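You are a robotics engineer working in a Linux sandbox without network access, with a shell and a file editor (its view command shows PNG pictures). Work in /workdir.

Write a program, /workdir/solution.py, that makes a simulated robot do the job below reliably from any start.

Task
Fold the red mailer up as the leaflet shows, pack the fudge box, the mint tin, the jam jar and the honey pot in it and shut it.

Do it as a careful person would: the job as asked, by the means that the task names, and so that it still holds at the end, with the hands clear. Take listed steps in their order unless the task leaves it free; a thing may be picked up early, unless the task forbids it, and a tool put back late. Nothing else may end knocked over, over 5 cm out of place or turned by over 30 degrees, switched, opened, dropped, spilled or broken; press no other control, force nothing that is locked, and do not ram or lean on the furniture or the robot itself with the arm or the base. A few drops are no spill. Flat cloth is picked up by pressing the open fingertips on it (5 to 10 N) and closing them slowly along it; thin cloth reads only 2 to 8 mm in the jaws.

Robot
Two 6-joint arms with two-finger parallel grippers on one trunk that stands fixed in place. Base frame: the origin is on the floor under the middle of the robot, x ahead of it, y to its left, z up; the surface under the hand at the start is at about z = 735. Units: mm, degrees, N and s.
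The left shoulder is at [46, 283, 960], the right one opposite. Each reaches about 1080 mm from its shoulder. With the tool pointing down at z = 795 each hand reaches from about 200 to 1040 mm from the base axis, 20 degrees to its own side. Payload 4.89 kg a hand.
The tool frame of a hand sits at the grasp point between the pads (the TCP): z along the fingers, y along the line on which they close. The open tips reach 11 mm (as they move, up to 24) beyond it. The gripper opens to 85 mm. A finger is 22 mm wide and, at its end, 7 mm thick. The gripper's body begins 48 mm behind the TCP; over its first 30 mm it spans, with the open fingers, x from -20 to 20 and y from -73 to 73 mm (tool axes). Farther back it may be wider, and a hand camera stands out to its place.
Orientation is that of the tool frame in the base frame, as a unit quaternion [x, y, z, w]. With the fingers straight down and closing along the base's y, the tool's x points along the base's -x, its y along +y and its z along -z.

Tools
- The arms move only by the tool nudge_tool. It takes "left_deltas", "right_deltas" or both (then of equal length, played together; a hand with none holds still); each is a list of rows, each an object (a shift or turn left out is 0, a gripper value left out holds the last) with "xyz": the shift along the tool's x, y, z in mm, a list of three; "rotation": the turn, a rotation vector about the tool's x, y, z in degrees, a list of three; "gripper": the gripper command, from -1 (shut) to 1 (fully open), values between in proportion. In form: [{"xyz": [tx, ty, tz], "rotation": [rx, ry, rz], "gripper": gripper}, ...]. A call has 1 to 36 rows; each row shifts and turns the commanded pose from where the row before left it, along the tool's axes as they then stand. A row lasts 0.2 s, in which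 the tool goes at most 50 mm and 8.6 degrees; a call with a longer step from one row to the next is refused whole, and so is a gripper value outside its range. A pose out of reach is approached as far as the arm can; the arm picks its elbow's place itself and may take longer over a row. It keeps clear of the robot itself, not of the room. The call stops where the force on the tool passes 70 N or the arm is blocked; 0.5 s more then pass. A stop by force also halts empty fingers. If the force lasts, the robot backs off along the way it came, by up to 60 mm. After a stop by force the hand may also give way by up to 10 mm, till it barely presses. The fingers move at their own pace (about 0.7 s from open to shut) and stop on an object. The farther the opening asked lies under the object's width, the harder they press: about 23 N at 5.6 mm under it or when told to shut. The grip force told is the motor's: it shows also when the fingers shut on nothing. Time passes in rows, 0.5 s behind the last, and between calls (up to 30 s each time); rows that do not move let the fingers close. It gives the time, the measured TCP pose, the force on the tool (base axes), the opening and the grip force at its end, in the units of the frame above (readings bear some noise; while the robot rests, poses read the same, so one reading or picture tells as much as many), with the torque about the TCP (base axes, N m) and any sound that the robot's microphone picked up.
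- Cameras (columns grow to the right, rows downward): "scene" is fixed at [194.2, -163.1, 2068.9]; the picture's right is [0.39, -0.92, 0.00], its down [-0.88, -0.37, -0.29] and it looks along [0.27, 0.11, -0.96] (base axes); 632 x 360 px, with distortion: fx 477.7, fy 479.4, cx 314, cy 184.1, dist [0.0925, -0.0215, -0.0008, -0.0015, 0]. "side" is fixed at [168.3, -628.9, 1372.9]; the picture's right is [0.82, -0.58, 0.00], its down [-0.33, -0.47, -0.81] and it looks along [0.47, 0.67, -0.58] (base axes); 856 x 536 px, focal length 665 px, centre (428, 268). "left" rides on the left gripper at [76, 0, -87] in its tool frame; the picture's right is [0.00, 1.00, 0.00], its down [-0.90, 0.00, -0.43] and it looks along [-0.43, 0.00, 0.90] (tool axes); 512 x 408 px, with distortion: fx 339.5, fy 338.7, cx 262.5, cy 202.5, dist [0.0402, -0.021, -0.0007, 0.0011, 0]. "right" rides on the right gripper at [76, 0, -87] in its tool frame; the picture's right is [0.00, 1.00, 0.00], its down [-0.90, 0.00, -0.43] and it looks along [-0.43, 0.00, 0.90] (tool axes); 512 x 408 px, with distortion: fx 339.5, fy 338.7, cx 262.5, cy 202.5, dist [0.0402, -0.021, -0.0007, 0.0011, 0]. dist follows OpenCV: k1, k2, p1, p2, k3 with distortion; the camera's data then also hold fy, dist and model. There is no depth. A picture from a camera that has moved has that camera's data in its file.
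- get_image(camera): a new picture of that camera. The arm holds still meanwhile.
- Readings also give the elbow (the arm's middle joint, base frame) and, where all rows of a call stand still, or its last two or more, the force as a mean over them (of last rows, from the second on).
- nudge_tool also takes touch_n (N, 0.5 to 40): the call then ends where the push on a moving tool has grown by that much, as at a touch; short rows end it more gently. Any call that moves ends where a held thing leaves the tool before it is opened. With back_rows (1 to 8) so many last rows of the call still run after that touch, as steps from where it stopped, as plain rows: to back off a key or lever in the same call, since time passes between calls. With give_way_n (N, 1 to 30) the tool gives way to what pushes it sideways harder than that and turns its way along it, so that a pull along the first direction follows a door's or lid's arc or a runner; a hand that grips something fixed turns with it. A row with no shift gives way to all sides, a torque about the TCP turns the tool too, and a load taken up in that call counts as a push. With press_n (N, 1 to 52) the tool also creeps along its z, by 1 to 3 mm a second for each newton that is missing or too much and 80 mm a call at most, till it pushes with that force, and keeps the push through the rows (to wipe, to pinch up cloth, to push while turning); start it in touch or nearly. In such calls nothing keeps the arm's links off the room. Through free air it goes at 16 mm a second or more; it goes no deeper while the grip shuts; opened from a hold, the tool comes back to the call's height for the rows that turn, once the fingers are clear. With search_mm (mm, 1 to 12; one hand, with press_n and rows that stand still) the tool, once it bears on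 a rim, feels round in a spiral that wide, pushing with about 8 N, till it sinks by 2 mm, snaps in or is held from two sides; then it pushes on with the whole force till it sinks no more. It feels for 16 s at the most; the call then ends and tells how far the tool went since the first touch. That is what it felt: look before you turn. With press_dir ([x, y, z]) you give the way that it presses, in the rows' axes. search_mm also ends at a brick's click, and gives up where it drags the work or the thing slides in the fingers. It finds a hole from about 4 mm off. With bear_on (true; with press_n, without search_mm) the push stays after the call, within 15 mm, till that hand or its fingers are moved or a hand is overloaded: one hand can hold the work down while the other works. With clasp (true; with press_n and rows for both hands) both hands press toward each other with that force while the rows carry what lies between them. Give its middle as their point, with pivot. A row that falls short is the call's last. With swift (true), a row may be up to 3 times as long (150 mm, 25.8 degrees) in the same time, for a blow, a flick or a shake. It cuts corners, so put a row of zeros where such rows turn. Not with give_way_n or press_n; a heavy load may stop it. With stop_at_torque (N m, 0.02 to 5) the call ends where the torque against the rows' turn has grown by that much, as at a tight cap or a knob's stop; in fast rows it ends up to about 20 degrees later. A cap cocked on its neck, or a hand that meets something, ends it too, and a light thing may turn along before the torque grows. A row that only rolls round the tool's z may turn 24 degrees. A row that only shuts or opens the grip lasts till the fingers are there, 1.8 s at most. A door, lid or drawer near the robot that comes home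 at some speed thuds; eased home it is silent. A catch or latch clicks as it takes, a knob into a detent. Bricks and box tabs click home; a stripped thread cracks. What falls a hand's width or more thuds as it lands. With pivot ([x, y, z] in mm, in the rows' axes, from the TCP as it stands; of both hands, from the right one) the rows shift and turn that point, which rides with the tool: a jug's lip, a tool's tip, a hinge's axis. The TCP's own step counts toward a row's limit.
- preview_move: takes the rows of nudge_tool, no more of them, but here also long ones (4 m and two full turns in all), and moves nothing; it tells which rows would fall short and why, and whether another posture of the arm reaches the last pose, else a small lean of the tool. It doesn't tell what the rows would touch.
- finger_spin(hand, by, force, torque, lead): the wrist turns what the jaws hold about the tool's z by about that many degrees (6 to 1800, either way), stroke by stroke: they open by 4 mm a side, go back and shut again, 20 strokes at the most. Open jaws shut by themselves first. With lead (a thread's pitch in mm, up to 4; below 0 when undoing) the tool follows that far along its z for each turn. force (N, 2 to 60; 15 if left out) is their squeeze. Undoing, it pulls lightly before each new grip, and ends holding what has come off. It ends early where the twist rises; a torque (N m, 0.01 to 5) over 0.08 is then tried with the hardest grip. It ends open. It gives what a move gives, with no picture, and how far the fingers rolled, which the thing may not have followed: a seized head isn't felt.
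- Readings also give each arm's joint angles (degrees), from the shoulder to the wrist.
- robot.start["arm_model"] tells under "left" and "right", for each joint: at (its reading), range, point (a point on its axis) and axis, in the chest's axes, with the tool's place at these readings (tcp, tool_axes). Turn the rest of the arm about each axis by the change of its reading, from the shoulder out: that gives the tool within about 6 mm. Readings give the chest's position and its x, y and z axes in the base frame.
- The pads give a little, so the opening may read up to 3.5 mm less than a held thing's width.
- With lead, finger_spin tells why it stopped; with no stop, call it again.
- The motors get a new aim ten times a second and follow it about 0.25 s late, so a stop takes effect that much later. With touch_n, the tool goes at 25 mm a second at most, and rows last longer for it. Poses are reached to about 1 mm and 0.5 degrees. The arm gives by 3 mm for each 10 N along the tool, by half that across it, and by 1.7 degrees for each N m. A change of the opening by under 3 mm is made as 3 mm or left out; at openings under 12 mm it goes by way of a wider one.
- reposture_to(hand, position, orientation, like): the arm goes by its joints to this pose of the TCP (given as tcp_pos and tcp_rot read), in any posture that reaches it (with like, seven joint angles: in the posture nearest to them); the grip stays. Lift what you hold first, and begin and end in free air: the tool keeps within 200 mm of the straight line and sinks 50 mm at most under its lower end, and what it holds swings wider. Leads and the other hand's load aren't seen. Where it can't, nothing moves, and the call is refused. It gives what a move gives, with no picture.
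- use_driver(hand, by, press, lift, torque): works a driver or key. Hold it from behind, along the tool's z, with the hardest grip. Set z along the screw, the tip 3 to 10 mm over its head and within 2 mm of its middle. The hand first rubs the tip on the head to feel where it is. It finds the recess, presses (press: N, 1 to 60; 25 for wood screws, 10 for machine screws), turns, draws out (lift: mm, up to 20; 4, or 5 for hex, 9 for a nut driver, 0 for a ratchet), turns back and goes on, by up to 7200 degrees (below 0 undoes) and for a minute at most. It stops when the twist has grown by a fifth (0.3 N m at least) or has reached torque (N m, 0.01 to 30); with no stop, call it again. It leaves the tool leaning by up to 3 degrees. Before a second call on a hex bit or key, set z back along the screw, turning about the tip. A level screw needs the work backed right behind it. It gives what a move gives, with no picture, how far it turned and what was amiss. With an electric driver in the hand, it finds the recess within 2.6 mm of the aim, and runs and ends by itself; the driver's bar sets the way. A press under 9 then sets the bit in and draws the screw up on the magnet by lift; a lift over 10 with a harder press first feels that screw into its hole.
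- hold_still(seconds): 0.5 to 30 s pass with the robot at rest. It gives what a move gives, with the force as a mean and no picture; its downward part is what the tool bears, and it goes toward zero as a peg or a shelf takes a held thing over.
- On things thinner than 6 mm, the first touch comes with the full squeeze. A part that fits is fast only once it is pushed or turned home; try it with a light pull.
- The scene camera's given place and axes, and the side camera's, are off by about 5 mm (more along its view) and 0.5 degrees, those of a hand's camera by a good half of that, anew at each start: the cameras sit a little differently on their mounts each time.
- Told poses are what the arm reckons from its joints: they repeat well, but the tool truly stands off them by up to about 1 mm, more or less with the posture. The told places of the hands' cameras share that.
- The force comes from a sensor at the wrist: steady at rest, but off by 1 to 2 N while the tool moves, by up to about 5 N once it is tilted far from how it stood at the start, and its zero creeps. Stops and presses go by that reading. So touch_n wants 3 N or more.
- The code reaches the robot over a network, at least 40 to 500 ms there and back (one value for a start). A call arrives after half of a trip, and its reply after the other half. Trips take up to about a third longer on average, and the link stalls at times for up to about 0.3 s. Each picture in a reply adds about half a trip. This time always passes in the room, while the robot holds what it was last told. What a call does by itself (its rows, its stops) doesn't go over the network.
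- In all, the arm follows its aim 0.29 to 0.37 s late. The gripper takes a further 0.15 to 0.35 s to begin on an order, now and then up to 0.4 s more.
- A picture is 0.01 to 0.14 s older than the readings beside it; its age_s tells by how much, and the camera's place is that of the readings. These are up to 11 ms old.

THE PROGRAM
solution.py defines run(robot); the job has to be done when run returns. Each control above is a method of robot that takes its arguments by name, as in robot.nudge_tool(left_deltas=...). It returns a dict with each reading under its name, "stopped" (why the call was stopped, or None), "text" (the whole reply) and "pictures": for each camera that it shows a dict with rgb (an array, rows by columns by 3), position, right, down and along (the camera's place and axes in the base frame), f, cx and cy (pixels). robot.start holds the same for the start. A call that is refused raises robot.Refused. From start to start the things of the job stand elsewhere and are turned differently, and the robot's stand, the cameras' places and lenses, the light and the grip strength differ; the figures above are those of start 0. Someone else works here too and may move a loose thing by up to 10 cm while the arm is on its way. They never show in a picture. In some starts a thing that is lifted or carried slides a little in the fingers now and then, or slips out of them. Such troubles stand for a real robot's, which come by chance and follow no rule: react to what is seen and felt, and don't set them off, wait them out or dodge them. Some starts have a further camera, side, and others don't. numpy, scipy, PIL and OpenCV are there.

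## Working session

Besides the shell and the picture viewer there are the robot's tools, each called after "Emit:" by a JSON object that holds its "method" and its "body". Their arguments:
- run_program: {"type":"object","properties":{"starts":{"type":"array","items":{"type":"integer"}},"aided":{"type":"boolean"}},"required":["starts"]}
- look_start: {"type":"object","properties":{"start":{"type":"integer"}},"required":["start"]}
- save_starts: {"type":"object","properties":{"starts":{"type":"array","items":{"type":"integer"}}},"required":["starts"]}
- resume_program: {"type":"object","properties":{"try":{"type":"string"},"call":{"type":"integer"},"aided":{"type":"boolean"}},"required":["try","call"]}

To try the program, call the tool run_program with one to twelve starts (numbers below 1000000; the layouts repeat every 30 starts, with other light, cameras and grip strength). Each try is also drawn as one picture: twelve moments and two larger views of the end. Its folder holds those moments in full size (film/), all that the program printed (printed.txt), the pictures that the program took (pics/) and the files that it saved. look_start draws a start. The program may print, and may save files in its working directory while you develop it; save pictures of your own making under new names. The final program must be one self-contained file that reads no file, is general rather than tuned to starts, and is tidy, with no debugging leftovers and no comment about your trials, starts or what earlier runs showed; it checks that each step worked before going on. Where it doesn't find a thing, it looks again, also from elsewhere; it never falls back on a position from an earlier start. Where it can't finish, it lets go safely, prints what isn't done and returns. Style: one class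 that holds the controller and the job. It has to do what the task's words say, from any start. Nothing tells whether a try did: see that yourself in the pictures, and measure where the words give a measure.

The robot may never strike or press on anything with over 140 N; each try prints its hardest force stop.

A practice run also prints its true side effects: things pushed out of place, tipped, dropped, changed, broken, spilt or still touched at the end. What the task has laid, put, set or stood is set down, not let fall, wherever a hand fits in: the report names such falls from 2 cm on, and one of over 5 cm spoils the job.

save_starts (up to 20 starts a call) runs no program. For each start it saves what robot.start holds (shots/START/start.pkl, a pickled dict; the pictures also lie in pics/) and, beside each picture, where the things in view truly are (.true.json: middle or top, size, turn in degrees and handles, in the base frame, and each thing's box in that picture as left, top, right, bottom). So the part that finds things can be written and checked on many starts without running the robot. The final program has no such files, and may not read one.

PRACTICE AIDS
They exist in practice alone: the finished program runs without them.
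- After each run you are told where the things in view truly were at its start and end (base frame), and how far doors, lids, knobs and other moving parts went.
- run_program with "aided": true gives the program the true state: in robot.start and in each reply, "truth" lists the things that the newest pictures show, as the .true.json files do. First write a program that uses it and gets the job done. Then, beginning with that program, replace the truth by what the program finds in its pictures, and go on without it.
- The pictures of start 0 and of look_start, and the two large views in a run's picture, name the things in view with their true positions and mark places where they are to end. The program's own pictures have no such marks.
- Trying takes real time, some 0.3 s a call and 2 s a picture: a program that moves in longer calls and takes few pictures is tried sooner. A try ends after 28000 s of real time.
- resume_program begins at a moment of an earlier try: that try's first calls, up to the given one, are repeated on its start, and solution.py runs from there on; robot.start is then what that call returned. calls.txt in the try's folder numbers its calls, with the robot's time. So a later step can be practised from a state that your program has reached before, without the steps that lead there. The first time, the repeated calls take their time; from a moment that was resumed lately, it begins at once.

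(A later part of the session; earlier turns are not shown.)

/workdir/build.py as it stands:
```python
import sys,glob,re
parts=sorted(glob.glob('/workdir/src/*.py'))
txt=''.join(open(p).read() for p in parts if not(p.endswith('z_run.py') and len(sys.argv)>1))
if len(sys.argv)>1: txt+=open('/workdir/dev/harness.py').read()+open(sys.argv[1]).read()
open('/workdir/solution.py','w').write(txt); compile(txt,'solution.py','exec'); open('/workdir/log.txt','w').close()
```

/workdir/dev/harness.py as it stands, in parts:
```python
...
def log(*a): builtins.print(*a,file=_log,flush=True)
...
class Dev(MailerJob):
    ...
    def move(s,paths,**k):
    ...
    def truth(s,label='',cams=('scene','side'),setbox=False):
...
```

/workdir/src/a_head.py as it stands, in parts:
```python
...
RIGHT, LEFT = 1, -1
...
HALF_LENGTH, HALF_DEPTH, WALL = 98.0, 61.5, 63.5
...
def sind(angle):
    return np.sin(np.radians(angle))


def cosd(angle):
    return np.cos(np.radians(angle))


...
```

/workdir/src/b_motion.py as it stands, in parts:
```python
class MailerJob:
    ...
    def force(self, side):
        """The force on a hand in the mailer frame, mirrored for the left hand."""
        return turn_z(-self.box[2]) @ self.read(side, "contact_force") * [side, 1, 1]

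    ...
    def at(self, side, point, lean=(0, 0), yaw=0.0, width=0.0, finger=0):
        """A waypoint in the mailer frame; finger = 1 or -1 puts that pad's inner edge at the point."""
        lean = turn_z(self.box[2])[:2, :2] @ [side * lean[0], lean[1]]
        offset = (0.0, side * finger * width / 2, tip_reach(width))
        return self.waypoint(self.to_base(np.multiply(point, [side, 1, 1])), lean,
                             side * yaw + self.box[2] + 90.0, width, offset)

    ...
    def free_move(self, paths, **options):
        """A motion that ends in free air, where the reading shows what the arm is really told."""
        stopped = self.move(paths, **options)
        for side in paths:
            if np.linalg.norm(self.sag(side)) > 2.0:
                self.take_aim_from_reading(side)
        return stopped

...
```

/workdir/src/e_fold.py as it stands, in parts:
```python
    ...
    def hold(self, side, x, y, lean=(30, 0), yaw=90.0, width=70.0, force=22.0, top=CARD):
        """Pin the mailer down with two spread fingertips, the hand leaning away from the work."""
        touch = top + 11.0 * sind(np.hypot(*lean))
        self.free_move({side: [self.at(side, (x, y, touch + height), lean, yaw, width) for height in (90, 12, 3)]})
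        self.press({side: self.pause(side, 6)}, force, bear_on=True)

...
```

```bash
cd /workdir; cut -c1-250 log.txt | tail -n +4; cat runs/024*/calls.txt | tail -3
```

```text
t41.0 L tip[40.9 18.8 11.5] e[-1.  0.8 0.3] F[-0.3 -0.3 -0.6] w62.3 
t43.0 L tip[41.3 18.3 6.6] e[-0. 0. 0.] F[-0.1 -7.1 22.4] w63.5 
t44.5 R tip[64.3 -99.2  6.5] e[-1.7 -0.  0.8] F[-1. -0.1 -0.2] w70.4 
t46.0 R tip[64.6 -87.6  6.2] e[-1.3 -1.3 0.4] F[-0.1 -4.1 -1.1] w70.7 
t48.2 R tip[64.7 -83.  39.7] e[-1.3 -1.2 -0.2] F[2. -4.5 -3.9] w70.7 
!! hand clearance 34 at row 11/15
t51.9 R tip[64.1 12.7 32.3] e[-2. -1.4 5. ] F[-1.3 -6.6 9.1] w71.6 
== 150 [586.0, -2.0, 736.0] -89.0 tilt 0 FW=141 lFE=-12 rFE=-12
!! hand clearance 34 at row 0/15
t56.0 R tip[208.4 -10.1 151.1] e[-1.5 -0.1 1. ] F[-1.2 -0.1 -0.2] w70.4 
t60.2 L tip[209.9 -9.9 150.1] e[-0.1 0.1 0. ] F[-0.  0.2 -0.6] w62.3 
== rel [586.0, -2.0, 736.0] -89.0 tilt 0 
t63.4 R tip[47.4 266.8 15.5] e[-1.1 0.4 0.6] F[-0.1 0.  0. ] w80.3 
t66.5 L tip[140.4  5.5 12.8] e[0.3 0.5 0.4] F[0.3 1. -0.6] w70.4 
t69.1 L tip[140.3  6.2  7.5] e[-0. 0. 0.] F[-2.2 -1.7 32. ] w71.9 
t70.6 R tip[44.4 266.3  2.9] e[-0.2 -0.1 2. ] F[0.7 0.3 1.5] w80.3 
t72.8 R tip[40.2 266.5  3.1] e[0. 0. 0.] F[4.6 1.6 1.6] w81.2 
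[ 80.1 266.4  -0. ]
t74.5 R tip[43.2 266.2 37. ] e[-1.5 0.3 -0.1] F[2.  1.6 -1. ] w80.9 
== scoop1 [587.0, -1.0, 739.0] -88.0 tilt 1 BW=2 FW=72
t76.8 R tip[42.5 266.9 58.8] e[2.7 1.6 1.2] F[7.7 7.4 0.3] w81.5 
== scoop2 [594.0, 2.0, 740.0] -86.0 tilt 2 BW=2 FW=72 lBE=2 lO=2 LID=2
t79.2 R tip[34.4 208.9 174.1] e[0.4 0.5 -0.1] F[2.2 2.4 0.2] w80.9 
== 48 [594.0, 2.0, 740.0] -86.0 tilt 2 FW=72 lO=2 lT=2 LID=14
t82.6 R tip[30.4 74. 232.2] e[-1.3 0.4 -1.2] F[-0.8 1.3 0.2] w80.3 
== 90 [594.0, 2.0, 740.0] -86.0 tilt 2 BW=88 lBE=-3 lO=2 lT=3 LID=9
t85.8 R tip[30.1 -113.1 135.4] e[-1.7 -0.7 -1.5] F[-1.5 -0.2 0.9] w80.3 
== 150 [594.0, 2.0, 740.0] -86.0 tilt 2 BW=121 FW=72 lBE=-21 lO=2 lT=2 LID=44 TUCK=3
t89.4 R tip[145.1 140.1 278.2] e[-0.2 -0. -2. ] F[-1.5 0.4 -0.5] w80.3 
t93.5 L tip[210.1 -9.5 150.1] e[0.1 0.4 0.2] F[0.4 0.3 -0.5] w69.8 
== rel [594.0, 2.0, 737.0] -86.0 tilt 0 FW=72 lBE=-6 LID=19
real 63
66 93.5 s nudge_tool
67 93.6 s get_image
68 93.8 s get_image
```

```bash
cd /workdir; cat runs/024*/calls.txt | sed -n 31,45p | tr '\n' ';'; cat > dev/x2.py <<'E'
def experiment(j):
    j.edge=478; j.verbose=False
    j.truth('start',('scene',),setbox=True)
    def under(angle, radius=48):
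        tilt = np.interp(angle, [0, 30, 60, 120], [22, 32, 27, 0])
        return j.at(RIGHT, (66, -(HALF_DEPTH + radius * cosd(angle) + 1.5 * sind(angle)),1.5 + radius * sind(angle) - 1.5 * cosd(angle)), (15, -tilt), 90, 70, finger=1)
    j.hold(LEFT, 42, 18, (0, 28), 0, 62)
    j.free_move({RIGHT:[under(65,130),under(60,48)]})
    for a,T in ((135,0.5),(135,5),(135,25),(146,0.5),(146,10)):
        j.move({RIGHT:[under(b) for b in np.linspace(65,a,9)]})
        j.robot.hold_still(seconds=T); r=j.robot.hold_still(seconds=0.5); j.reading.update(r); log(j.force(RIGHT))
        j.truth(f'held {a} {T}',('scene',))
        j.move({RIGHT:[under(b) for b in np.linspace(a,60,7)]})
        j.truth('rel',('scene',))
    for a in (80,90,100,110):
        j.move({RIGHT:[under(a)]*4}); log(j.force(RIGHT)); j.truth(f'{a}',('scene',))
E
python3 build.py dev/x2.py
```

```text
31 33.2 s get_image;32 37.9 s nudge_tool;33 41.0 s nudge_tool;34 43.0 s nudge_tool;35 44.5 s nudge_tool;36 46.0 s nudge_tool;37 48.2 s nudge_tool;38 51.9 s nudge_tool;39 52.0 s get_image;40 52.2 s get_image;41 56.0 s nudge_tool;42 57.3 s nudge_tool;43 60.2 s nudge_tool;44 60.3 s get_image;45 60.5 s get_image;
```

Emit:
{"method": "resume_program", "body": {"try": "024_start23", "call": 42, "aided": true}}

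```text
start 23: the program ran to its end; ended at 148 s after 42 calls; force stops 0; side effects: gift box is still touched; gift box front is still touched; picture: runs/025_start23/film.png
truly, at the start (base frame, mm): red mailer middle [612.0, -38.0, 736.0], turned -102.0 degrees; fudge box middle [820.0, -294.0, 746.0], turned 84.0 degrees; red mailer inside top [616.0, -39.0, 738.0], turned -102.0 degrees; mint tin middle [570.0, -405.0, 747.0], turned -159.0 degrees; jam jar middle [611.0, 277.0, 753.0], turned 24.0 degrees; honey pot middle [839.0, 176.0, 753.0], turned 43.0 degrees; red mailer left inner wall middle [653.0, 157.0, 736.0], turned to 0.0 degrees (shut 90.0, open 0.0); red mailer left wall top middle [646.0, 123.0, 736.0], turned to 0.0 degrees (shut 90.0, open 0.0); red mailer left front ear middle [548.0, 101.0, 736.0], turned to -0.0 degrees (shut 90.0, open 0.0); red mailer left outer wall middle [639.0, 89.0, 736.0], turned to 0.0 degrees (shut 90.0, open 0.0); red mailer right inner wall middle [570.0, -233.0, 736.0], turned to 0.0 degrees (shut 90.0, open 0.0); red mailer right wall top middle [577.0, -199.0, 736.0], turned to 0.0 degrees (shut 90.0, open 0.0); red mailer right outer wall middle [584.0, -165.0, 736.0], turned to 0.0 degrees (shut 90.0, open 0.0); red mailer left back ear middle [727.0, 63.0, 736.0], turned to 0.0 degrees (shut 90.0, open 0.0); red mailer right back ear middle [676.0, -177.0, 736.0], turned to 0.0 degrees (shut 90.0, open 0.0); red mailer right front ear middle [496.0, -138.0, 736.0], turned to -0.0 degrees (shut 90.0, open 0.0)
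truly, at the end (base frame, mm): red mailer middle [589.0, -3.0, 736.0], turned -88.0 degrees; fudge box middle [820.0, -294.0, 746.0], turned 84.0 degrees; red mailer inside top [593.0, -2.0, 738.0], turned -88.0 degrees; jam jar middle [611.0, 277.0, 753.0], turned 24.0 degrees; honey pot middle [839.0, 176.0, 753.0], turned 43.0 degrees; red mailer right front ear middle [539.0, -127.0, 766.0], turned to -0.6 degrees (shut 90.0, open 0.0); red mailer back wall middle [682.0, 0.0, 736.0], turned to 0.0 degrees (shut 90.0, open 0.0); red mailer front wall middle [535.0, -4.0, 767.0], turned to 105.1 degrees (shut 90.0, open 0.0); red mailer right outer wall middle [593.0, -132.0, 737.0], turned to 0.0 degrees (shut 90.0, open 0.0); red mailer left outer wall middle [584.0, 127.0, 737.0], turned to 0.1 degrees (shut 90.0, open 0.0); red mailer left back ear middle [676.0, 123.0, 737.0], turned to 0.1 degrees (shut 90.0, open 0.0); red mailer left front ear middle [531.0, 118.0, 766.0], turned to -0.6 degrees (shut 90.0, open 0.0); red mailer right wall top middle [594.0, -167.0, 737.0], turned to -0.0 degrees (shut 90.0, open 0.0); red mailer left wall top middle [583.0, 162.0, 737.0], turned to -0.0 degrees (shut 90.0, open 0.0); red mailer right back ear middle [684.0, -122.0, 737.0], turned to 0.1 degrees (shut 90.0, open 0.0); red mailer right inner wall middle [595.0, -202.0, 737.0], turned to -0.0 degrees (shut 90.0, open 0.0)
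truly, parts that move: red mailer left inner wall turns from 90 (shut) to 0 (open) degrees: 0 at the start, 0 to 0 on the way, -0 at the end; red mailer left wall top turns from 90 (shut) to 0 (open) degrees: 0 at the start, 0 to 0 on the way, -0 at the end; red mailer left front ear turns from 90 (shut) to 0 (open) degrees: -0 at the start, -12.1 to -0 on the way, -0.6 at the end; red mailer left outer wall turns from 90 (shut) to 0 (open) degrees: 0 at the start, 0 to 0.3 on the way, 0.1 at the end; red mailer right inner wall turns from 90 (shut) to 0 (open) degrees: 0 at the start, 0 to 0 on the way, -0 at the end; red mailer right wall top turns from 90 (shut) to 0 (open) degrees: 0 at the start, 0 to 0 on the way, -0 at the end; red mailer right outer wall turns from 90 (shut) to 0 (open) degrees: 0 at the start, 0 to 0 on the way, 0 at the end; red mailer left back ear turns from 90 (shut) to 0 (open) degrees: 0 at the start, 0 to 0.1 on the way, 0.1 at the end
```

```bash
cd /workdir; cut -c1-250 log.txt | grep -v '!!'
```

```text
----------- 08:02:25
== start [586.0, -2.0, 736.0] -89.0 tilt 0 FW=72
[ 0.1 -2.4  1.8]
== held 135 0.5 [587.0, -2.0, 736.0] -88.0 tilt 0 FW=133
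== rel [587.0, -2.0, 736.0] -88.0 tilt 0 FW=75
[-0.8 -1.8  2.2]
== held 135 5 [587.0, -2.0, 736.0] -88.0 tilt 0 FW=133
== rel [587.0, -2.0, 736.0] -88.0 tilt 0 FW=76
[-1.4 -1.4  2.3]
== held 135 25 [588.0, -2.0, 736.0] -88.0 tilt 0 FW=132
== rel [588.0, -2.0, 736.0] -88.0 tilt 0 FW=76
[-0.8 -6.1  5.7]
== held 146 0.5 [588.0, -2.0, 736.0] -88.0 tilt 0 FW=140 lFE=-11 rFE=-11
== rel [588.0, -2.0, 736.0] -88.0 tilt 0 FW=81
[-0.7 -5.6  5.6]
== held 146 10 [589.0, -3.0, 736.0] -88.0 tilt 0 FW=141 lFE=-12 rFE=-12
== rel [589.0, -3.0, 736.0] -88.0 tilt 0 FW=84
[-1.1 -1.3 -0.5]
== 80 [589.0, -3.0, 736.0] -88.0 tilt 0 FW=84
[-0.5 -0.8 -0.9]
== 90 [589.0, -3.0, 736.0] -88.0 tilt 0 FW=84
[-1.4 -1.4 -0.8]
== 100 [589.0, -3.0, 736.0] -88.0 tilt 0 FW=94
[-1.5 -2.3 -0.5]
== 110 [589.0, -3.0, 736.0] -88.0 tilt 0 FW=105
real 99
```

```bash
cd /workdir && ls && ls src dev runs && wc -l src/* dev/harness.py && cat src/a_head.py src/b_motion.py
```

```text
build.py
dev
log.txt
m0.png
m1.png
m2.png
mont.py
mosaic_clean.png
pics
runs
shots
solution.py
src
start0
v0.png
v1.png
dev:
__pycache__
harness.py
lib.py
top.py
util.py
x1.py
x2.py

runs:
003_start25
004_start23
005_start23
006_start23
007_start23
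008_start23
009_start23
010_start23
011_start23
012_start23
013_start23
014_start23
015_start23
016_start23
017_start23
018_start23
019_start23
020_start23
021_start23
022_start23
023_start23
024_start23
025_start23

src:
a_head.py
b_motion.py
e_fold.py
   53 src/a_head.py
  139 src/b_motion.py
  117 src/e_fold.py
   57 dev/harness.py
  366 total
"""Fold the red mailer, pack the four treats in it and shut it.

Mailer frame: the origin is on the table under the middle of the base, x runs to
the robot's right along the box, y towards the lid and z up. Motions are written
for the right hand and mirrored in x for the left one.
"""
import re

import cv2
import numpy as np
from scipy.optimize import least_squares
from scipy.spatial.transform import Rotation

RIGHT, LEFT = 1, -1
HAND = {RIGHT: "right", LEFT: "left"}
POINTING_DOWN = np.diag([-1.0, 1.0, -1.0])
CARD = 3.0
HALF_LENGTH, HALF_DEPTH, WALL = 98.0, 61.5, 63.5
BLANK_MIDDLE = np.array([0.0, 65.0, 0.0])
CAGE_CORNERS = [((82.5, 301.0), (-229.5, -57.0)), ((82.5, 301.0), (-152.5, -121.5)), ((229.5, 57.0), (-152.5, -121.5))]


class Trouble(Exception):
    """A step did not work and trying again did not help."""


def sind(angle):
    return np.sin(np.radians(angle))


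def cosd(angle):
    return np.cos(np.radians(angle))


def wrap(angle):
    return (angle + 180.0) % 360.0 - 180.0


def turn_z(angle):
    c, s = cosd(angle), sind(angle)
    return np.array([[c, -s, 0.0], [s, c, 0.0], [0.0, 0.0, 1.0]])


def attitude(lean, yaw):
    """Tool axes of a hand turned by yaw about the vertical, its wrist leaning towards `lean`."""
    swing = Rotation.from_rotvec(np.radians([-lean[1], lean[0], 0.0])).as_matrix()
    return swing @ turn_z(yaw) @ POINTING_DOWN


def tip_reach(width):
    """How far the fingertips stand beyond the TCP at this opening."""
    return np.sqrt(57.5 ** 2 - (width / 2 - 5.5) ** 2) - 33.0


class MailerJob:
    def __init__(self, robot):
        self.robot = robot
        self.reading = dict(robot.start)
        self.table = 735.0
        self.box = np.zeros(3)  # x, y and heading of the mailer frame
        self.aim = {}
        self.width = {side: float(self.read(side, "grip_width")) for side in HAND}
        for side in HAND:
            self.take_aim_from_reading(side)

    # ---------------------------------------------------------------- controller

    def read(self, side, name):
        return np.array(self.reading[f"{HAND[side]}_{name}"], float)

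    def to_base(self, point):
        return turn_z(self.box[2]) @ point + [self.box[0], self.box[1], self.table]

    def to_mailer(self, point):
        return turn_z(-self.box[2]) @ (point - np.array([self.box[0], self.box[1], self.table]))

    def force(self, side):
        """The force on a hand in the mailer frame, mirrored for the left hand."""
        return turn_z(-self.box[2]) @ self.read(side, "contact_force") * [side, 1, 1]

    def sag(self, side):
        """How far a hand stands off its aim, in the base frame."""
        return self.read(side, "tcp_pos") - self.aim[side][:3]

    def take_aim_from_reading(self, side):
        axes = Rotation.from_quat(self.read(side, "tcp_rot")).as_matrix()
        up = -axes[:2, 2]
        sine = np.hypot(*up)
        lean = up / max(sine, 1e-9) * np.degrees(np.arctan2(sine, -axes[2, 2]))
        twist = attitude(lean, 0.0).T @ axes
        yaw = -np.degrees(np.arctan2(twist[1, 0], twist[0, 0]))
        near = self.aim[side][5] if side in self.aim else 30.0 * side
        self.aim[side] = np.r_[self.read(side, "tcp_pos"), lean, near + wrap(yaw - near)]

    @staticmethod
    def waypoint(point, lean=(0, 0), yaw=0.0, width=0.0, offset=None):
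        """Base frame: the tool point `offset` (by default between the fingertips) lies at `point`."""
        offset = (0.0, 0.0, tip_reach(width)) if offset is None else offset
        return np.r_[point, lean, yaw, offset, width].astype(float)

    def at(self, side, point, lean=(0, 0), yaw=0.0, width=0.0, finger=0):
        """A waypoint in the mailer frame; finger = 1 or -1 puts that pad's inner edge at the point."""
        lean = turn_z(self.box[2])[:2, :2] @ [side * lean[0], lean[1]]
        offset = (0.0, side * finger * width / 2, tip_reach(width))
        return self.waypoint(self.to_base(np.multiply(point, [side, 1, 1])), lean,
                             side * yaw + self.box[2] + 90.0, width, offset)

    def shifted(self, side, shift, width=None):
        """The present aim, moved by a shift in the (mirrored) mailer frame."""
        aim = self.aim[side]
        point = aim[:3] + turn_z(self.box[2]) @ np.multiply(shift, [side, 1, 1])
        return self.waypoint(point, aim[3:5], aim[5], self.width[side] if width is None else width, (0, 0, 0))

    def interpolate(self, side, path, step, turn):
        """One TCP pose and opening for each row along a list of waypoints."""
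        poses, last = [], self.aim[side]
        for goal in path:
            offset = goal[6:9]
            start = np.r_[last[:3] + attitude(last[3:5], last[5]) @ offset, last[3:]]
            change = goal[:6] - start
            angle = np.hypot(*change[3:5]) + abs(change[5])
            swing = np.radians(angle) * np.linalg.norm(offset)
            length = np.linalg.norm(change[:3])
            count = int(np.ceil(max(length / step, (length + swing) / 49.0, angle / turn, 1.0) - 1e-6))
            for part in np.arange(1, count + 1) / count:
                pose = start + part * change
                last = np.r_[pose[:3] - attitude(pose[3:5], pose[5]) @ offset, pose[3:]]
                poses.append(np.r_[last, goal[9]])
        return poses

    def rows(self, side, poses):
        rows, last = [], self.aim[side]
        for pose in poses:
            axes, new_axes = attitude(last[3:5], last[5]), attitude(pose[3:5], pose[5])
            rows.append({"xyz": (axes.T @ (pose[:3] - last[:3])).tolist(),
                         "rotation": Rotation.from_matrix(axes.T @ new_axes).as_rotvec(degrees=True).tolist(),
                         "gripper": float(np.clip(pose[6] / 42.5 - 1.0, -1.0, 1.0))})
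            last = pose
        return rows

    def move(self, paths, step=45.0, turn=8.5, carrying=False, **options):
        """Run the hands in `paths` through their waypoints; returns why the motion stopped, if it did."""
        poses = {side: self.interpolate(side, path, step, turn) for side, path in paths.items()}
        while any(poses.values()):
            count = min(36, max(map(len, poses.values())))
            batch = {side: (own + own[-1:] * count)[:count] for side, own in poses.items() if own}
            reply = self.robot.nudge_tool(**options, **{
                f"{HAND[side]}_deltas": self.rows(side, own) for side, own in batch.items()})
            self.reading.update(reply)
            stopped = reply["stopped"]
            for side, own in batch.items():
                self.aim[side], self.width[side] = own[-1][:6], own[-1][6]
                astray = "press_n" not in options and np.linalg.norm(self.sag(side)) > 25.0
                if not stopped and (astray or "short by" in reply["text"]):
                    stopped = f"the {HAND[side]} hand fell short of its aim"
            if stopped or "press_n" in options:
                for side in batch:
                    self.take_aim_from_reading(side)
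            if not stopped:
                poses = {side: own[count:] for side, own in poses.items()}
            elif "left the tool" in stopped and not carrying:
                # Empty fingers that spring back from a push look like a lost load: go on.
                row = re.search(r"row (\d+)", stopped)
                done = int(row.group(1)) if row else count
                for side, own in batch.items():
                    rest = [np.r_[pose[:6], 0, 0, 0, pose[6]] for pose in poses[side][done - 1:] or own[-1:]]
                    poses[side] = self.interpolate(side, rest, 49.0, 8.55)
            elif "left the tool" in stopped or "touch_n" in options:
                return stopped
            else:
                raise Trouble(stopped)
        return None

    def free_move(self, paths, **options):
        """A motion that ends in free air, where the reading shows what the arm is really told."""
        stopped = self.move(paths, **options)
        for side in paths:
            if np.linalg.norm(self.sag(side)) > 2.0:
                self.take_aim_from_reading(side)
        return stopped

    def press(self, paths, force, direction=(0, 0, -1), **options):
        """Run waypoints while pushing with a set force along a (mirrored) mailer-frame direction."""
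        side = next(iter(paths))
        along = turn_z(self.box[2]) @ np.multiply(direction, [side, 1, 1])
        in_tool = attitude(self.aim[side][3:5], self.aim[side][5]).T @ along
        return self.move(paths, press_n=force, press_dir=in_tool.tolist(), **options)

    def pause(self, side, rows=3):
        """Waypoints that keep a hand still, so that its fingers and its force reading settle."""
        return [self.shifted(side, (0, 0, 0))] * rows
```

```bash
cd /workdir && cat src/e_fold.py dev/harness.py build.py dev/util.py
```

```text
    # ---------------------------------------------------------------- folding

    def slide_blank(self, goal):
        """One stroke towards a pose: the flat blank is caged by two opposite corners, each between open fingertips."""
        opening = 58.0
        turn = wrap(goal[2] - self.box[2])
        start = self.to_base(BLANK_MIDDLE)
        shift = np.r_[goal[:2], self.table] + turn_z(goal[2]) @ BLANK_MIDDLE - start
        parts = np.linspace(0, 1, 2 + int(max(abs(turn) / 4.0, np.linalg.norm(shift) / 18.0)))

        def place(corner, part, gap=0.0):
            spot = np.add(corner, np.sign(corner) * ((11.0 - opening / 2) / np.sqrt(2) + gap))
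            return start + part * shift + turn_z(self.box[2] + part * turn) @ (np.r_[spot, 0] - BLANK_MIDDLE)

        def merit(corners):
            left, right = (np.array([place(corners[side], part) for part in parts]) for side in (LEFT, RIGHT))
            slant = np.abs(np.degrees(np.arctan2(*(left - right)[:, :2].T)))
            fine = (slant < 56) & (np.minimum(left[:, 0], right[:, 0]) > self.edge + 25)
            count = int(np.cumprod(fine).sum())
            return count, -abs(abs(np.degrees(np.arctan(np.divide(*np.subtract(corners[LEFT], corners[RIGHT]))))) - 45)

        corners = max(({side: (flip * a[0], a[1]), -side: (flip * b[0], b[1])}
                       for a, b in CAGE_CORNERS for flip in (1, -1) for side in HAND), key=merit)
        parts = parts[:max(merit(corners)[0], 1)]

        def cage(side, part, gap, height):
            diagonal = np.degrees(np.arctan2(*np.sign(corners[side])[::-1])) + self.box[2] + turn * parts[-1] / 2
            yaw = 30.0 * side + wrap(2 * (diagonal - 30.0 * side)) / 2 + turn * (part - parts[-1] / 2)
            return self.waypoint(place(corners[side], part, gap) + [0, 0, height], (0, 0), yaw, opening)

        self.free_move({side: [cage(side, 0, 6, 100), cage(side, 0, 6, 12)] for side in HAND})
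        low = {side: -0.7 - self.sag(side)[2] for side in HAND}
        self.move({side: [cage(side, 0, 6, 3)] + [cage(side, 0, 6, low[side])] * 2
                   + [cage(side, part, 1.0, low[side]) for part in np.r_[parts, parts[-1]]] for side in HAND}, step=25.0)
        self.free_move({side: [cage(side, parts[-1], 5, 3), cage(side, parts[-1], 5, 100)] for side in HAND})

    def hold(self, side, x, y, lean=(30, 0), yaw=90.0, width=70.0, force=22.0, top=CARD):
        """Pin the mailer down with two spread fingertips, the hand leaning away from the work."""
        touch = top + 11.0 * sind(np.hypot(*lean))
        self.free_move({side: [self.at(side, (x, y, touch + height), lean, yaw, width) for height in (90, 12, 3)]})
        self.press({side: self.pause(side, 6)}, force, bear_on=True)

    def rest_pose(self, side):
        return self.at(side, (210, -10, 150), (10, 0), 45, self.width[side])

    def let_go(self, side):
        """Lift a holding hand straight up and take it to its own side."""
        self.free_move({side: [self.shifted(side, (0, 0, height)) for height in (8, 20, 95)] + [self.rest_pose(side)]})

    def fold_front_wall(self):
        """Hook a fingertip under the overhanging edge and fold the wall well past upright."""
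        def under(angle, radius):
            reach = np.interp(angle, [25, 60], [9.0, 1.5])
            tilt = np.interp(angle, [0, 30, 60, 120], [22, 32, 27, 0])
            point = (66, -(HALF_DEPTH + radius * cosd(angle) + reach * sind(angle)),
                     1.5 + radius * sind(angle) - reach * cosd(angle))
            return self.at(RIGHT, point, (np.interp(angle, [30, 90], [0, 15]), -tilt), 90, 70, finger=1)

        def radius(angle):
            return np.interp(angle, [0, 30, 70], [57, 53, 48])

        self.free_move({RIGHT: [self.at(RIGHT, (150, -140, 110), (0, -22), 90, 70, finger=1)]})
        self.hold(LEFT, 42, 18, (0, 28), 0, 62)
        self.free_move({RIGHT: [self.at(RIGHT, (66, -132, 30), (0, -22), 90, 70, finger=1), under(0, 70)]})
        self.move({RIGHT: [under(0, radius(0))] * 2}, step=5.0)
        self.move({RIGHT: [under(angle, radius(angle)) for angle in range(0, 31, 5)]})
        self.move({RIGHT: [under(angle, radius(angle)) for angle in range(38, 151, 8)]})
        self.truth('150')
        self.free_move({RIGHT: [under(angle, 48) for angle in range(135, 74, -15)] + [under(72, 130), self.rest_pose(RIGHT)]})

    def pad(self, side, point, tilt):
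        """The inner edge of the outer fingertip at a point, its pad facing inwards and tilted up."""
        return self.at(side, point, (tilt, 0), 0, 80, finger=-1)

    def hover_at_edge(self, side, x, y):
        self.free_move({side: [self.pad(side, (x + 6, y, height), 4) for height in (110, 12)]})

    def scoop(self, side, x, y, swing):
        """Get a fingertip under a flat flap: press the pad on its edge, lift by friction, tilt, slide in.

        `swing(height)` tells how far the edge moves in x and y as it rises. Returns where the fingertip ends.
        """
        low = -0.7 - self.sag(side)[2]
        self.move({side: [self.pad(side, (x + 6, y, low), 4), self.pad(side, (x + 2, y, low), 4)]}, step=5.0)
        self.press({side: self.pause(side, 7)}, 5.0, (-1, 0, 0))
        aim = self.aim[side]
        start = self.to_mailer(aim[:3] + attitude(aim[3:5], aim[5]) @ self.pad(side, (0, 0, 0), 0)[6:9]) * [side, 1, 1]
        log(start)
        steps = [(3, 0.2, 5), (6, 0.5, 10), (9, 1.0, 17), (12, 1.5, 25), (15, 2, 33), (18, 2.5, 41), (21, 3, 49),
                 (24, 4, 56), (27, 5, 62), (26, 10, 62), (24, 16, 62), (22, 22, 62)]
        tips = [start + np.r_[swing(height), height] - [inward, 0, 0] for height, inward, _ in steps]
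        self.move({side: [self.pad(side, tip, step[2]) for tip, step in zip(tips, steps)][:5]})
        self.truth('scoop1',('scene',))
        self.move({side: [self.pad(side, tip, step[2]) for tip, step in zip(tips, steps)][5:]})
        self.truth('scoop2',('scene',))
        return tips[-1]

    def fold_back_wall(self):
        """Lift the tuck flap from the side and carry it over, so that the back wall folds under the straight lid."""
        radius = 205.0

        def behind(angle):
            below = np.interp(angle, [10, 90, 140], [14, 12, 7])
            point = (60, HALF_DEPTH + radius * cosd(angle) + below * sind(angle), radius * sind(angle) - below * cosd(angle))
            return self.pad(RIGHT, point, np.interp(angle, [10, 60], [62, 45]))

        self.hover_at_edge(RIGHT, 82.5, HALF_DEPTH + radius)
        self.hold(LEFT, 140, 5, (35, 0), 90, 70, force=32)
        self.scoop(RIGHT, 82.5, HALF_DEPTH + radius, lambda height: (0, -height ** 2 / (2 * radius)))
        self.move({RIGHT: [behind(angle) for angle in range(12, 50, 6)]})
        self.truth('48')
        self.move({RIGHT: [behind(angle) for angle in range(54, 91, 6)]})
        self.truth('90')
        self.move({RIGHT: [behind(angle) for angle in range(96, 151, 6)]})
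        self.truth('150')
        self.free_move({RIGHT: [behind(angle) for angle in range(140, 69, -10)] + [self.pad(RIGHT, (180, 140, 260), 30)]})


# ======================= dev harness =======================
import builtins, time, pickle, traceback, os
np.set_printoptions(suppress=True,precision=1,linewidth=220)
_log=open('/workdir/log.txt','a')
def log(*a): builtins.print(*a,file=_log,flush=True)
RANGE=[[-170.0,170.0],[-95.0,112.0],[0,0],[2.0,164.0],[-66.0,273.0],[-170.0,170.0],[-175.0,175.0]]
SHORT={'front wall':'FW','back wall':'BW','lid':'LID','tuck flap':'TUCK','left lid wing':'lW','right lid wing':'rW','left front ear':'lFE','right front ear':'rFE','left back ear':'lBE','right back ear':'rBE','left outer wall':'lO','right outer wall':'rO','left wall top':'lT','right wall top':'rT','left inner wall':'lI','right inner wall':'rI'}
def balls(pose,w):
    R=attitude(pose[3:5],pose[5]); k=w/2
    B=[(0,0,z,45) for z in (-90,-115,-140,-165,-190,-215)]+[(0,0,-242,50),(0,0,-265,45),(76,0,-87,28),(50,0,-110,22)]
    B+=[(0,sg*y,z,r) for sg in (1,-1) for y,z,r in ((k+4,tip_reach(w)-10,11),(k+4,-10,11),(k+18,-30,16),(50,-60,18),(25,-55,22))]
    B=np.array(B,float); return B[:,:3]@R.T+pose[:3],B[:,3]
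def clearance(a,wa,b,wb):
    (p,r),(q,s)=balls(a,wa),balls(b,wb)
    return (np.linalg.norm(p[:,None]-q[None],axis=2)-r[:,None]-s[None]).min()
class Dev(MailerJob):
    verbose=True
    def __init__(s,robot):
        super().__init__(robot); s.things={}; s.n=0
        for t in robot.start.get('truth',[]): s.things[t['name']]=t
    def move(s,paths,**k):
        ps={d:(s.interpolate(d,paths[d],k.get('step',45),k.get('turn',8.5)) if d in paths else [np.r_[s.aim[d],s.width[d]]]) for d in HAND}
        n=max(map(len,ps.values())); cl=[clearance(*(v for d in HAND for v in (ps[d][min(i,len(ps[d])-1)],ps[d][min(i,len(ps[d])-1)][6]))) for i in range(n)]
        if min(cl)<35: log(f'!! hand clearance {min(cl):.0f} at row {int(np.argmin(cl))}/{n}')
        r=super().move(paths,**k)
        for d in paths:
            q=s.read(d,'joint angles'); rg=np.array(s.robot.start['arm_model'][HAND[d]]['range'] if 'arm_model' in s.robot.start else RANGE)
            m=np.minimum(q-rg[:,0],rg[:,1]-q); m[2]=99
            if m.min()<12 or abs(sind(q[5]))<0.3: log('!! joints',HAND[d],q)
        if s.verbose:
            extra=' | '.join(l for l in s.reading['text'].split('\n') if l and not l.startswith(('left_','right_','t:','chest','left joints','right joints')))
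            out=f"t{s.reading['t']:.1f}"
            for side in paths:
                ax=Rotation.from_quat(s.read(side,'tcp_rot')).as_matrix(); w=float(s.read(side,'grip_width')); p=s.read(side,'tcp_pos')
                tip=s.to_mailer(p+ax@[0,0,tip_reach(max(w,0))])*[side,1,1]
                err=turn_z(-s.box[2])@(p-s.aim[side][:3])*[side,1,1]
                out+=f" {HAND[side][0].upper()} tip{tip} e{err} F{s.force(side)} w{w:.1f}".replace('  ',' ').replace('[ ','[')
            log(out,extra[:200])
        return r
    def truth(s,label='',cams=('scene','side'),setbox=False):
        seen={}
        for c in cams:
            try: r=s.robot.get_image(camera=c)
            except s.robot.Refused: continue
            for t in r.get('truth',[]): s.things[t['name']]=t; seen[t['name']]=t
        m=seen.get('red mailer',{})
        log('==',label,m.get('centre'),m.get('yaw'),'tilt',m.get('tilt'),' '.join(f"{SHORT[n[11:]]}={t['now']:.0f}" for n,t in sorted(seen.items()) if 'now' in t and abs(t['now'])>1.5))
        if setbox: s.setbox()
        return seen
    def setbox(s):
        m=s.things['red mailer']; s.box=np.array([m['centre'][0],m['centre'][1],m['yaw']],float)
def run(robot):
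    t0=time.time(); j=Dev(robot); log('-----------',time.strftime('%H:%M:%S'))
    try: experiment(j)
    except Exception: log(traceback.format_exc())
    log('real',round(time.time()-t0))
import sys,glob,re
parts=sorted(glob.glob('/workdir/src/*.py'))
txt=''.join(open(p).read() for p in parts if not(p.endswith('z_run.py') and len(sys.argv)>1))
if len(sys.argv)>1: txt+=open('/workdir/dev/harness.py').read()+open(sys.argv[1]).read()
open('/workdir/solution.py','w').write(txt); compile(txt,'solution.py','exec'); open('/workdir/log.txt','w').close()
import cv2,glob,json,numpy as np,pickle
def loadpic(f):
    d=json.load(open(f[:-4]+'.json')); d={k:(np.array(v) if isinstance(v,list) else v) for k,v in d.items()}
    d['rgb']=cv2.imread(f)[:,:,::-1].copy(); return d
def project(pic,P):
    Q=np.asarray(P,float)-pic['position']
    z=Q@pic['along']; x=(Q@pic['right'])/z; y=(Q@pic['down'])/z
    k1,k2,p1,p2,k3=pic.get('dist',np.zeros(5))
    r2=x*x+y*y; r2c=np.minimum(r2,1.5); g=1+k1*r2c+k2*r2c**2+k3*r2c**3
    xd=x*g+2*p1*x*y+p2*(r2+2*x*x); yd=y*g+p1*(r2+2*y*y)+2*p2*x*y
    uv=np.stack([pic['f']*xd+pic['cx'],pic.get('fy',pic['f'])*yd+pic['cy']],-1)
    uv[z<1]=-1e4
    return uv
def rect(pic,c,yaw,xr,yr,res,z=738):
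    a=np.radians(yaw); xs=np.arange(xr[0],xr[1],res); ys=np.arange(yr[1],yr[0],-res)
    X,Y=np.meshgrid(xs,ys)
    P=np.stack([c[0]+X*np.cos(a)-Y*np.sin(a),c[1]+X*np.sin(a)+Y*np.cos(a),np.full_like(X,z)],-1)
    uv=project(pic,P).astype(np.float32)
    return cv2.remap(pic['rgb'],uv[...,0],uv[...,1],cv2.INTER_CUBIC),uv
```

```bash
cd /workdir && cat dev/x2.py; echo ------; cat log.txt; echo -----; ls runs/025_start23 runs/025_start23/film; cat runs/025_start23/calls.txt | tail -30; cat mont.py
```

```text
def experiment(j):
    j.edge=478; j.verbose=False
    j.truth('start',('scene',),setbox=True)
    def under(angle, radius=48):
        tilt = np.interp(angle, [0, 30, 60, 120], [22, 32, 27, 0])
        return j.at(RIGHT, (66, -(HALF_DEPTH + radius * cosd(angle) + 1.5 * sind(angle)),1.5 + radius * sind(angle) - 1.5 * cosd(angle)), (15, -tilt), 90, 70, finger=1)
    j.hold(LEFT, 42, 18, (0, 28), 0, 62)
    j.free_move({RIGHT:[under(65,130),under(60,48)]})
    for a,T in ((135,0.5),(135,5),(135,25),(146,0.5),(146,10)):
        j.move({RIGHT:[under(b) for b in np.linspace(65,a,9)]})
        j.robot.hold_still(seconds=T); r=j.robot.hold_still(seconds=0.5); j.reading.update(r); log(j.force(RIGHT))
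        j.truth(f'held {a} {T}',('scene',))
        j.move({RIGHT:[under(b) for b in np.linspace(a,60,7)]})
        j.truth('rel',('scene',))
    for a in (80,90,100,110):
        j.move({RIGHT:[under(a)]*4}); log(j.force(RIGHT)); j.truth(f'{a}',('scene',))
------
----------- 08:02:25
== start [586.0, -2.0, 736.0] -89.0 tilt 0 FW=72
!! hand clearance 34 at row 7/9
[ 0.1 -2.4  1.8]
== held 135 0.5 [587.0, -2.0, 736.0] -88.0 tilt 0 FW=133
!! hand clearance 34 at row 1/7
== rel [587.0, -2.0, 736.0] -88.0 tilt 0 FW=75
!! hand clearance 34 at row 7/9
[-0.8 -1.8  2.2]
== held 135 5 [587.0, -2.0, 736.0] -88.0 tilt 0 FW=133
!! hand clearance 34 at row 1/7
== rel [587.0, -2.0, 736.0] -88.0 tilt 0 FW=76
!! hand clearance 34 at row 7/9
[-1.4 -1.4  2.3]
== held 135 25 [588.0, -2.0, 736.0] -88.0 tilt 0 FW=132
!! hand clearance 34 at row 1/7
== rel [588.0, -2.0, 736.0] -88.0 tilt 0 FW=76
!! hand clearance 34 at row 6/9
[-0.8 -6.1  5.7]
== held 146 0.5 [588.0, -2.0, 736.0] -88.0 tilt 0 FW=140 lFE=-11 rFE=-11
!! hand clearance 34 at row 1/7
== rel [588.0, -2.0, 736.0] -88.0 tilt 0 FW=81
!! hand clearance 34 at row 6/9
[-0.7 -5.6  5.6]
== held 146 10 [589.0, -3.0, 736.0] -88.0 tilt 0 FW=141 lFE=-12 rFE=-12
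!! hand clearance 34 at row 1/7
== rel [589.0, -3.0, 736.0] -88.0 tilt 0 FW=84
[-1.1 -1.3 -0.5]
== 80 [589.0, -3.0, 736.0] -88.0 tilt 0 FW=84
[-0.5 -0.8 -0.9]
== 90 [589.0, -3.0, 736.0] -88.0 tilt 0 FW=84
[-1.4 -1.4 -0.8]
== 100 [589.0, -3.0, 736.0] -88.0 tilt 0 FW=94
[-1.5 -2.3 -0.5]
== 110 [589.0, -3.0, 736.0] -88.0 tilt 0 FW=105
real 99
-----
runs/025_start23:
calls.txt
film
film.png
pics
printed.txt
solution.py

runs/025_start23/film:
00_31s.png
01_43s.png
02_56s.png
03_70s.png
04_81s.png
05_85s.png
06_114s.png
07_122s.png
08_137s.png
09_143s.png
10_146s.png
11_148s.png
55 82.4 s hold_still
56 82.6 s get_image
57 84.8 s nudge_tool
58 84.9 s get_image
59 87.5 s nudge_tool
60 113.1 s hold_still
61 114.3 s hold_still
62 114.4 s get_image
63 116.6 s nudge_tool
64 116.8 s get_image
65 119.4 s nudge_tool
66 120.5 s hold_still
67 121.7 s hold_still
68 121.8 s get_image
69 124.0 s nudge_tool
70 124.1 s get_image
71 126.8 s nudge_tool
72 137.4 s hold_still
73 138.5 s hold_still
74 138.6 s get_image
75 140.8 s nudge_tool
76 141.0 s get_image
77 142.8 s nudge_tool
78 142.9 s get_image
79 144.6 s nudge_tool
80 144.7 s get_image
81 146.3 s nudge_tool
82 146.4 s get_image
83 148.1 s nudge_tool
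84 148.2 s get_image
import pickle,cv2,numpy as np,json,glob
def load(s): return pickle.load(open(f'shots/{s}/start.pkl','rb'))
if __name__=='__main__':
  for k in range(3):
    ims=[]
    for s in range(k*10,k*10+10):
        d=load(s); im=cv2.resize(d['pictures']['scene']['rgb'],(632,360))[:,:,::-1].copy()
        cv2.putText(im,str(s),(5,25),0,1,(0,255,255),2); ims.append(im)
    ims+= [np.zeros_like(ims[0])]*2
    cv2.imwrite(f'm{k}.png',np.vstack([np.hstack(ims[i:i+3]) for i in range(0,12,3)]))
  for s in range(30):
    d=load(s)
    th={}
    for f in glob.glob(f'shots/{s}/pics/*.true.json'):
        for t in json.load(open(f))['things']: th[t['name']]=t
    print(s,{k:v['rgb'].shape[:2] for k,v in d['pictures'].items()},d['left_tcp_pos'],d['right_tcp_pos'])
    for n,t in th.items():
        if 'size' in t: print('    ',n,t.get('centre',t.get('top')),t['size'],t['yaw'])
```

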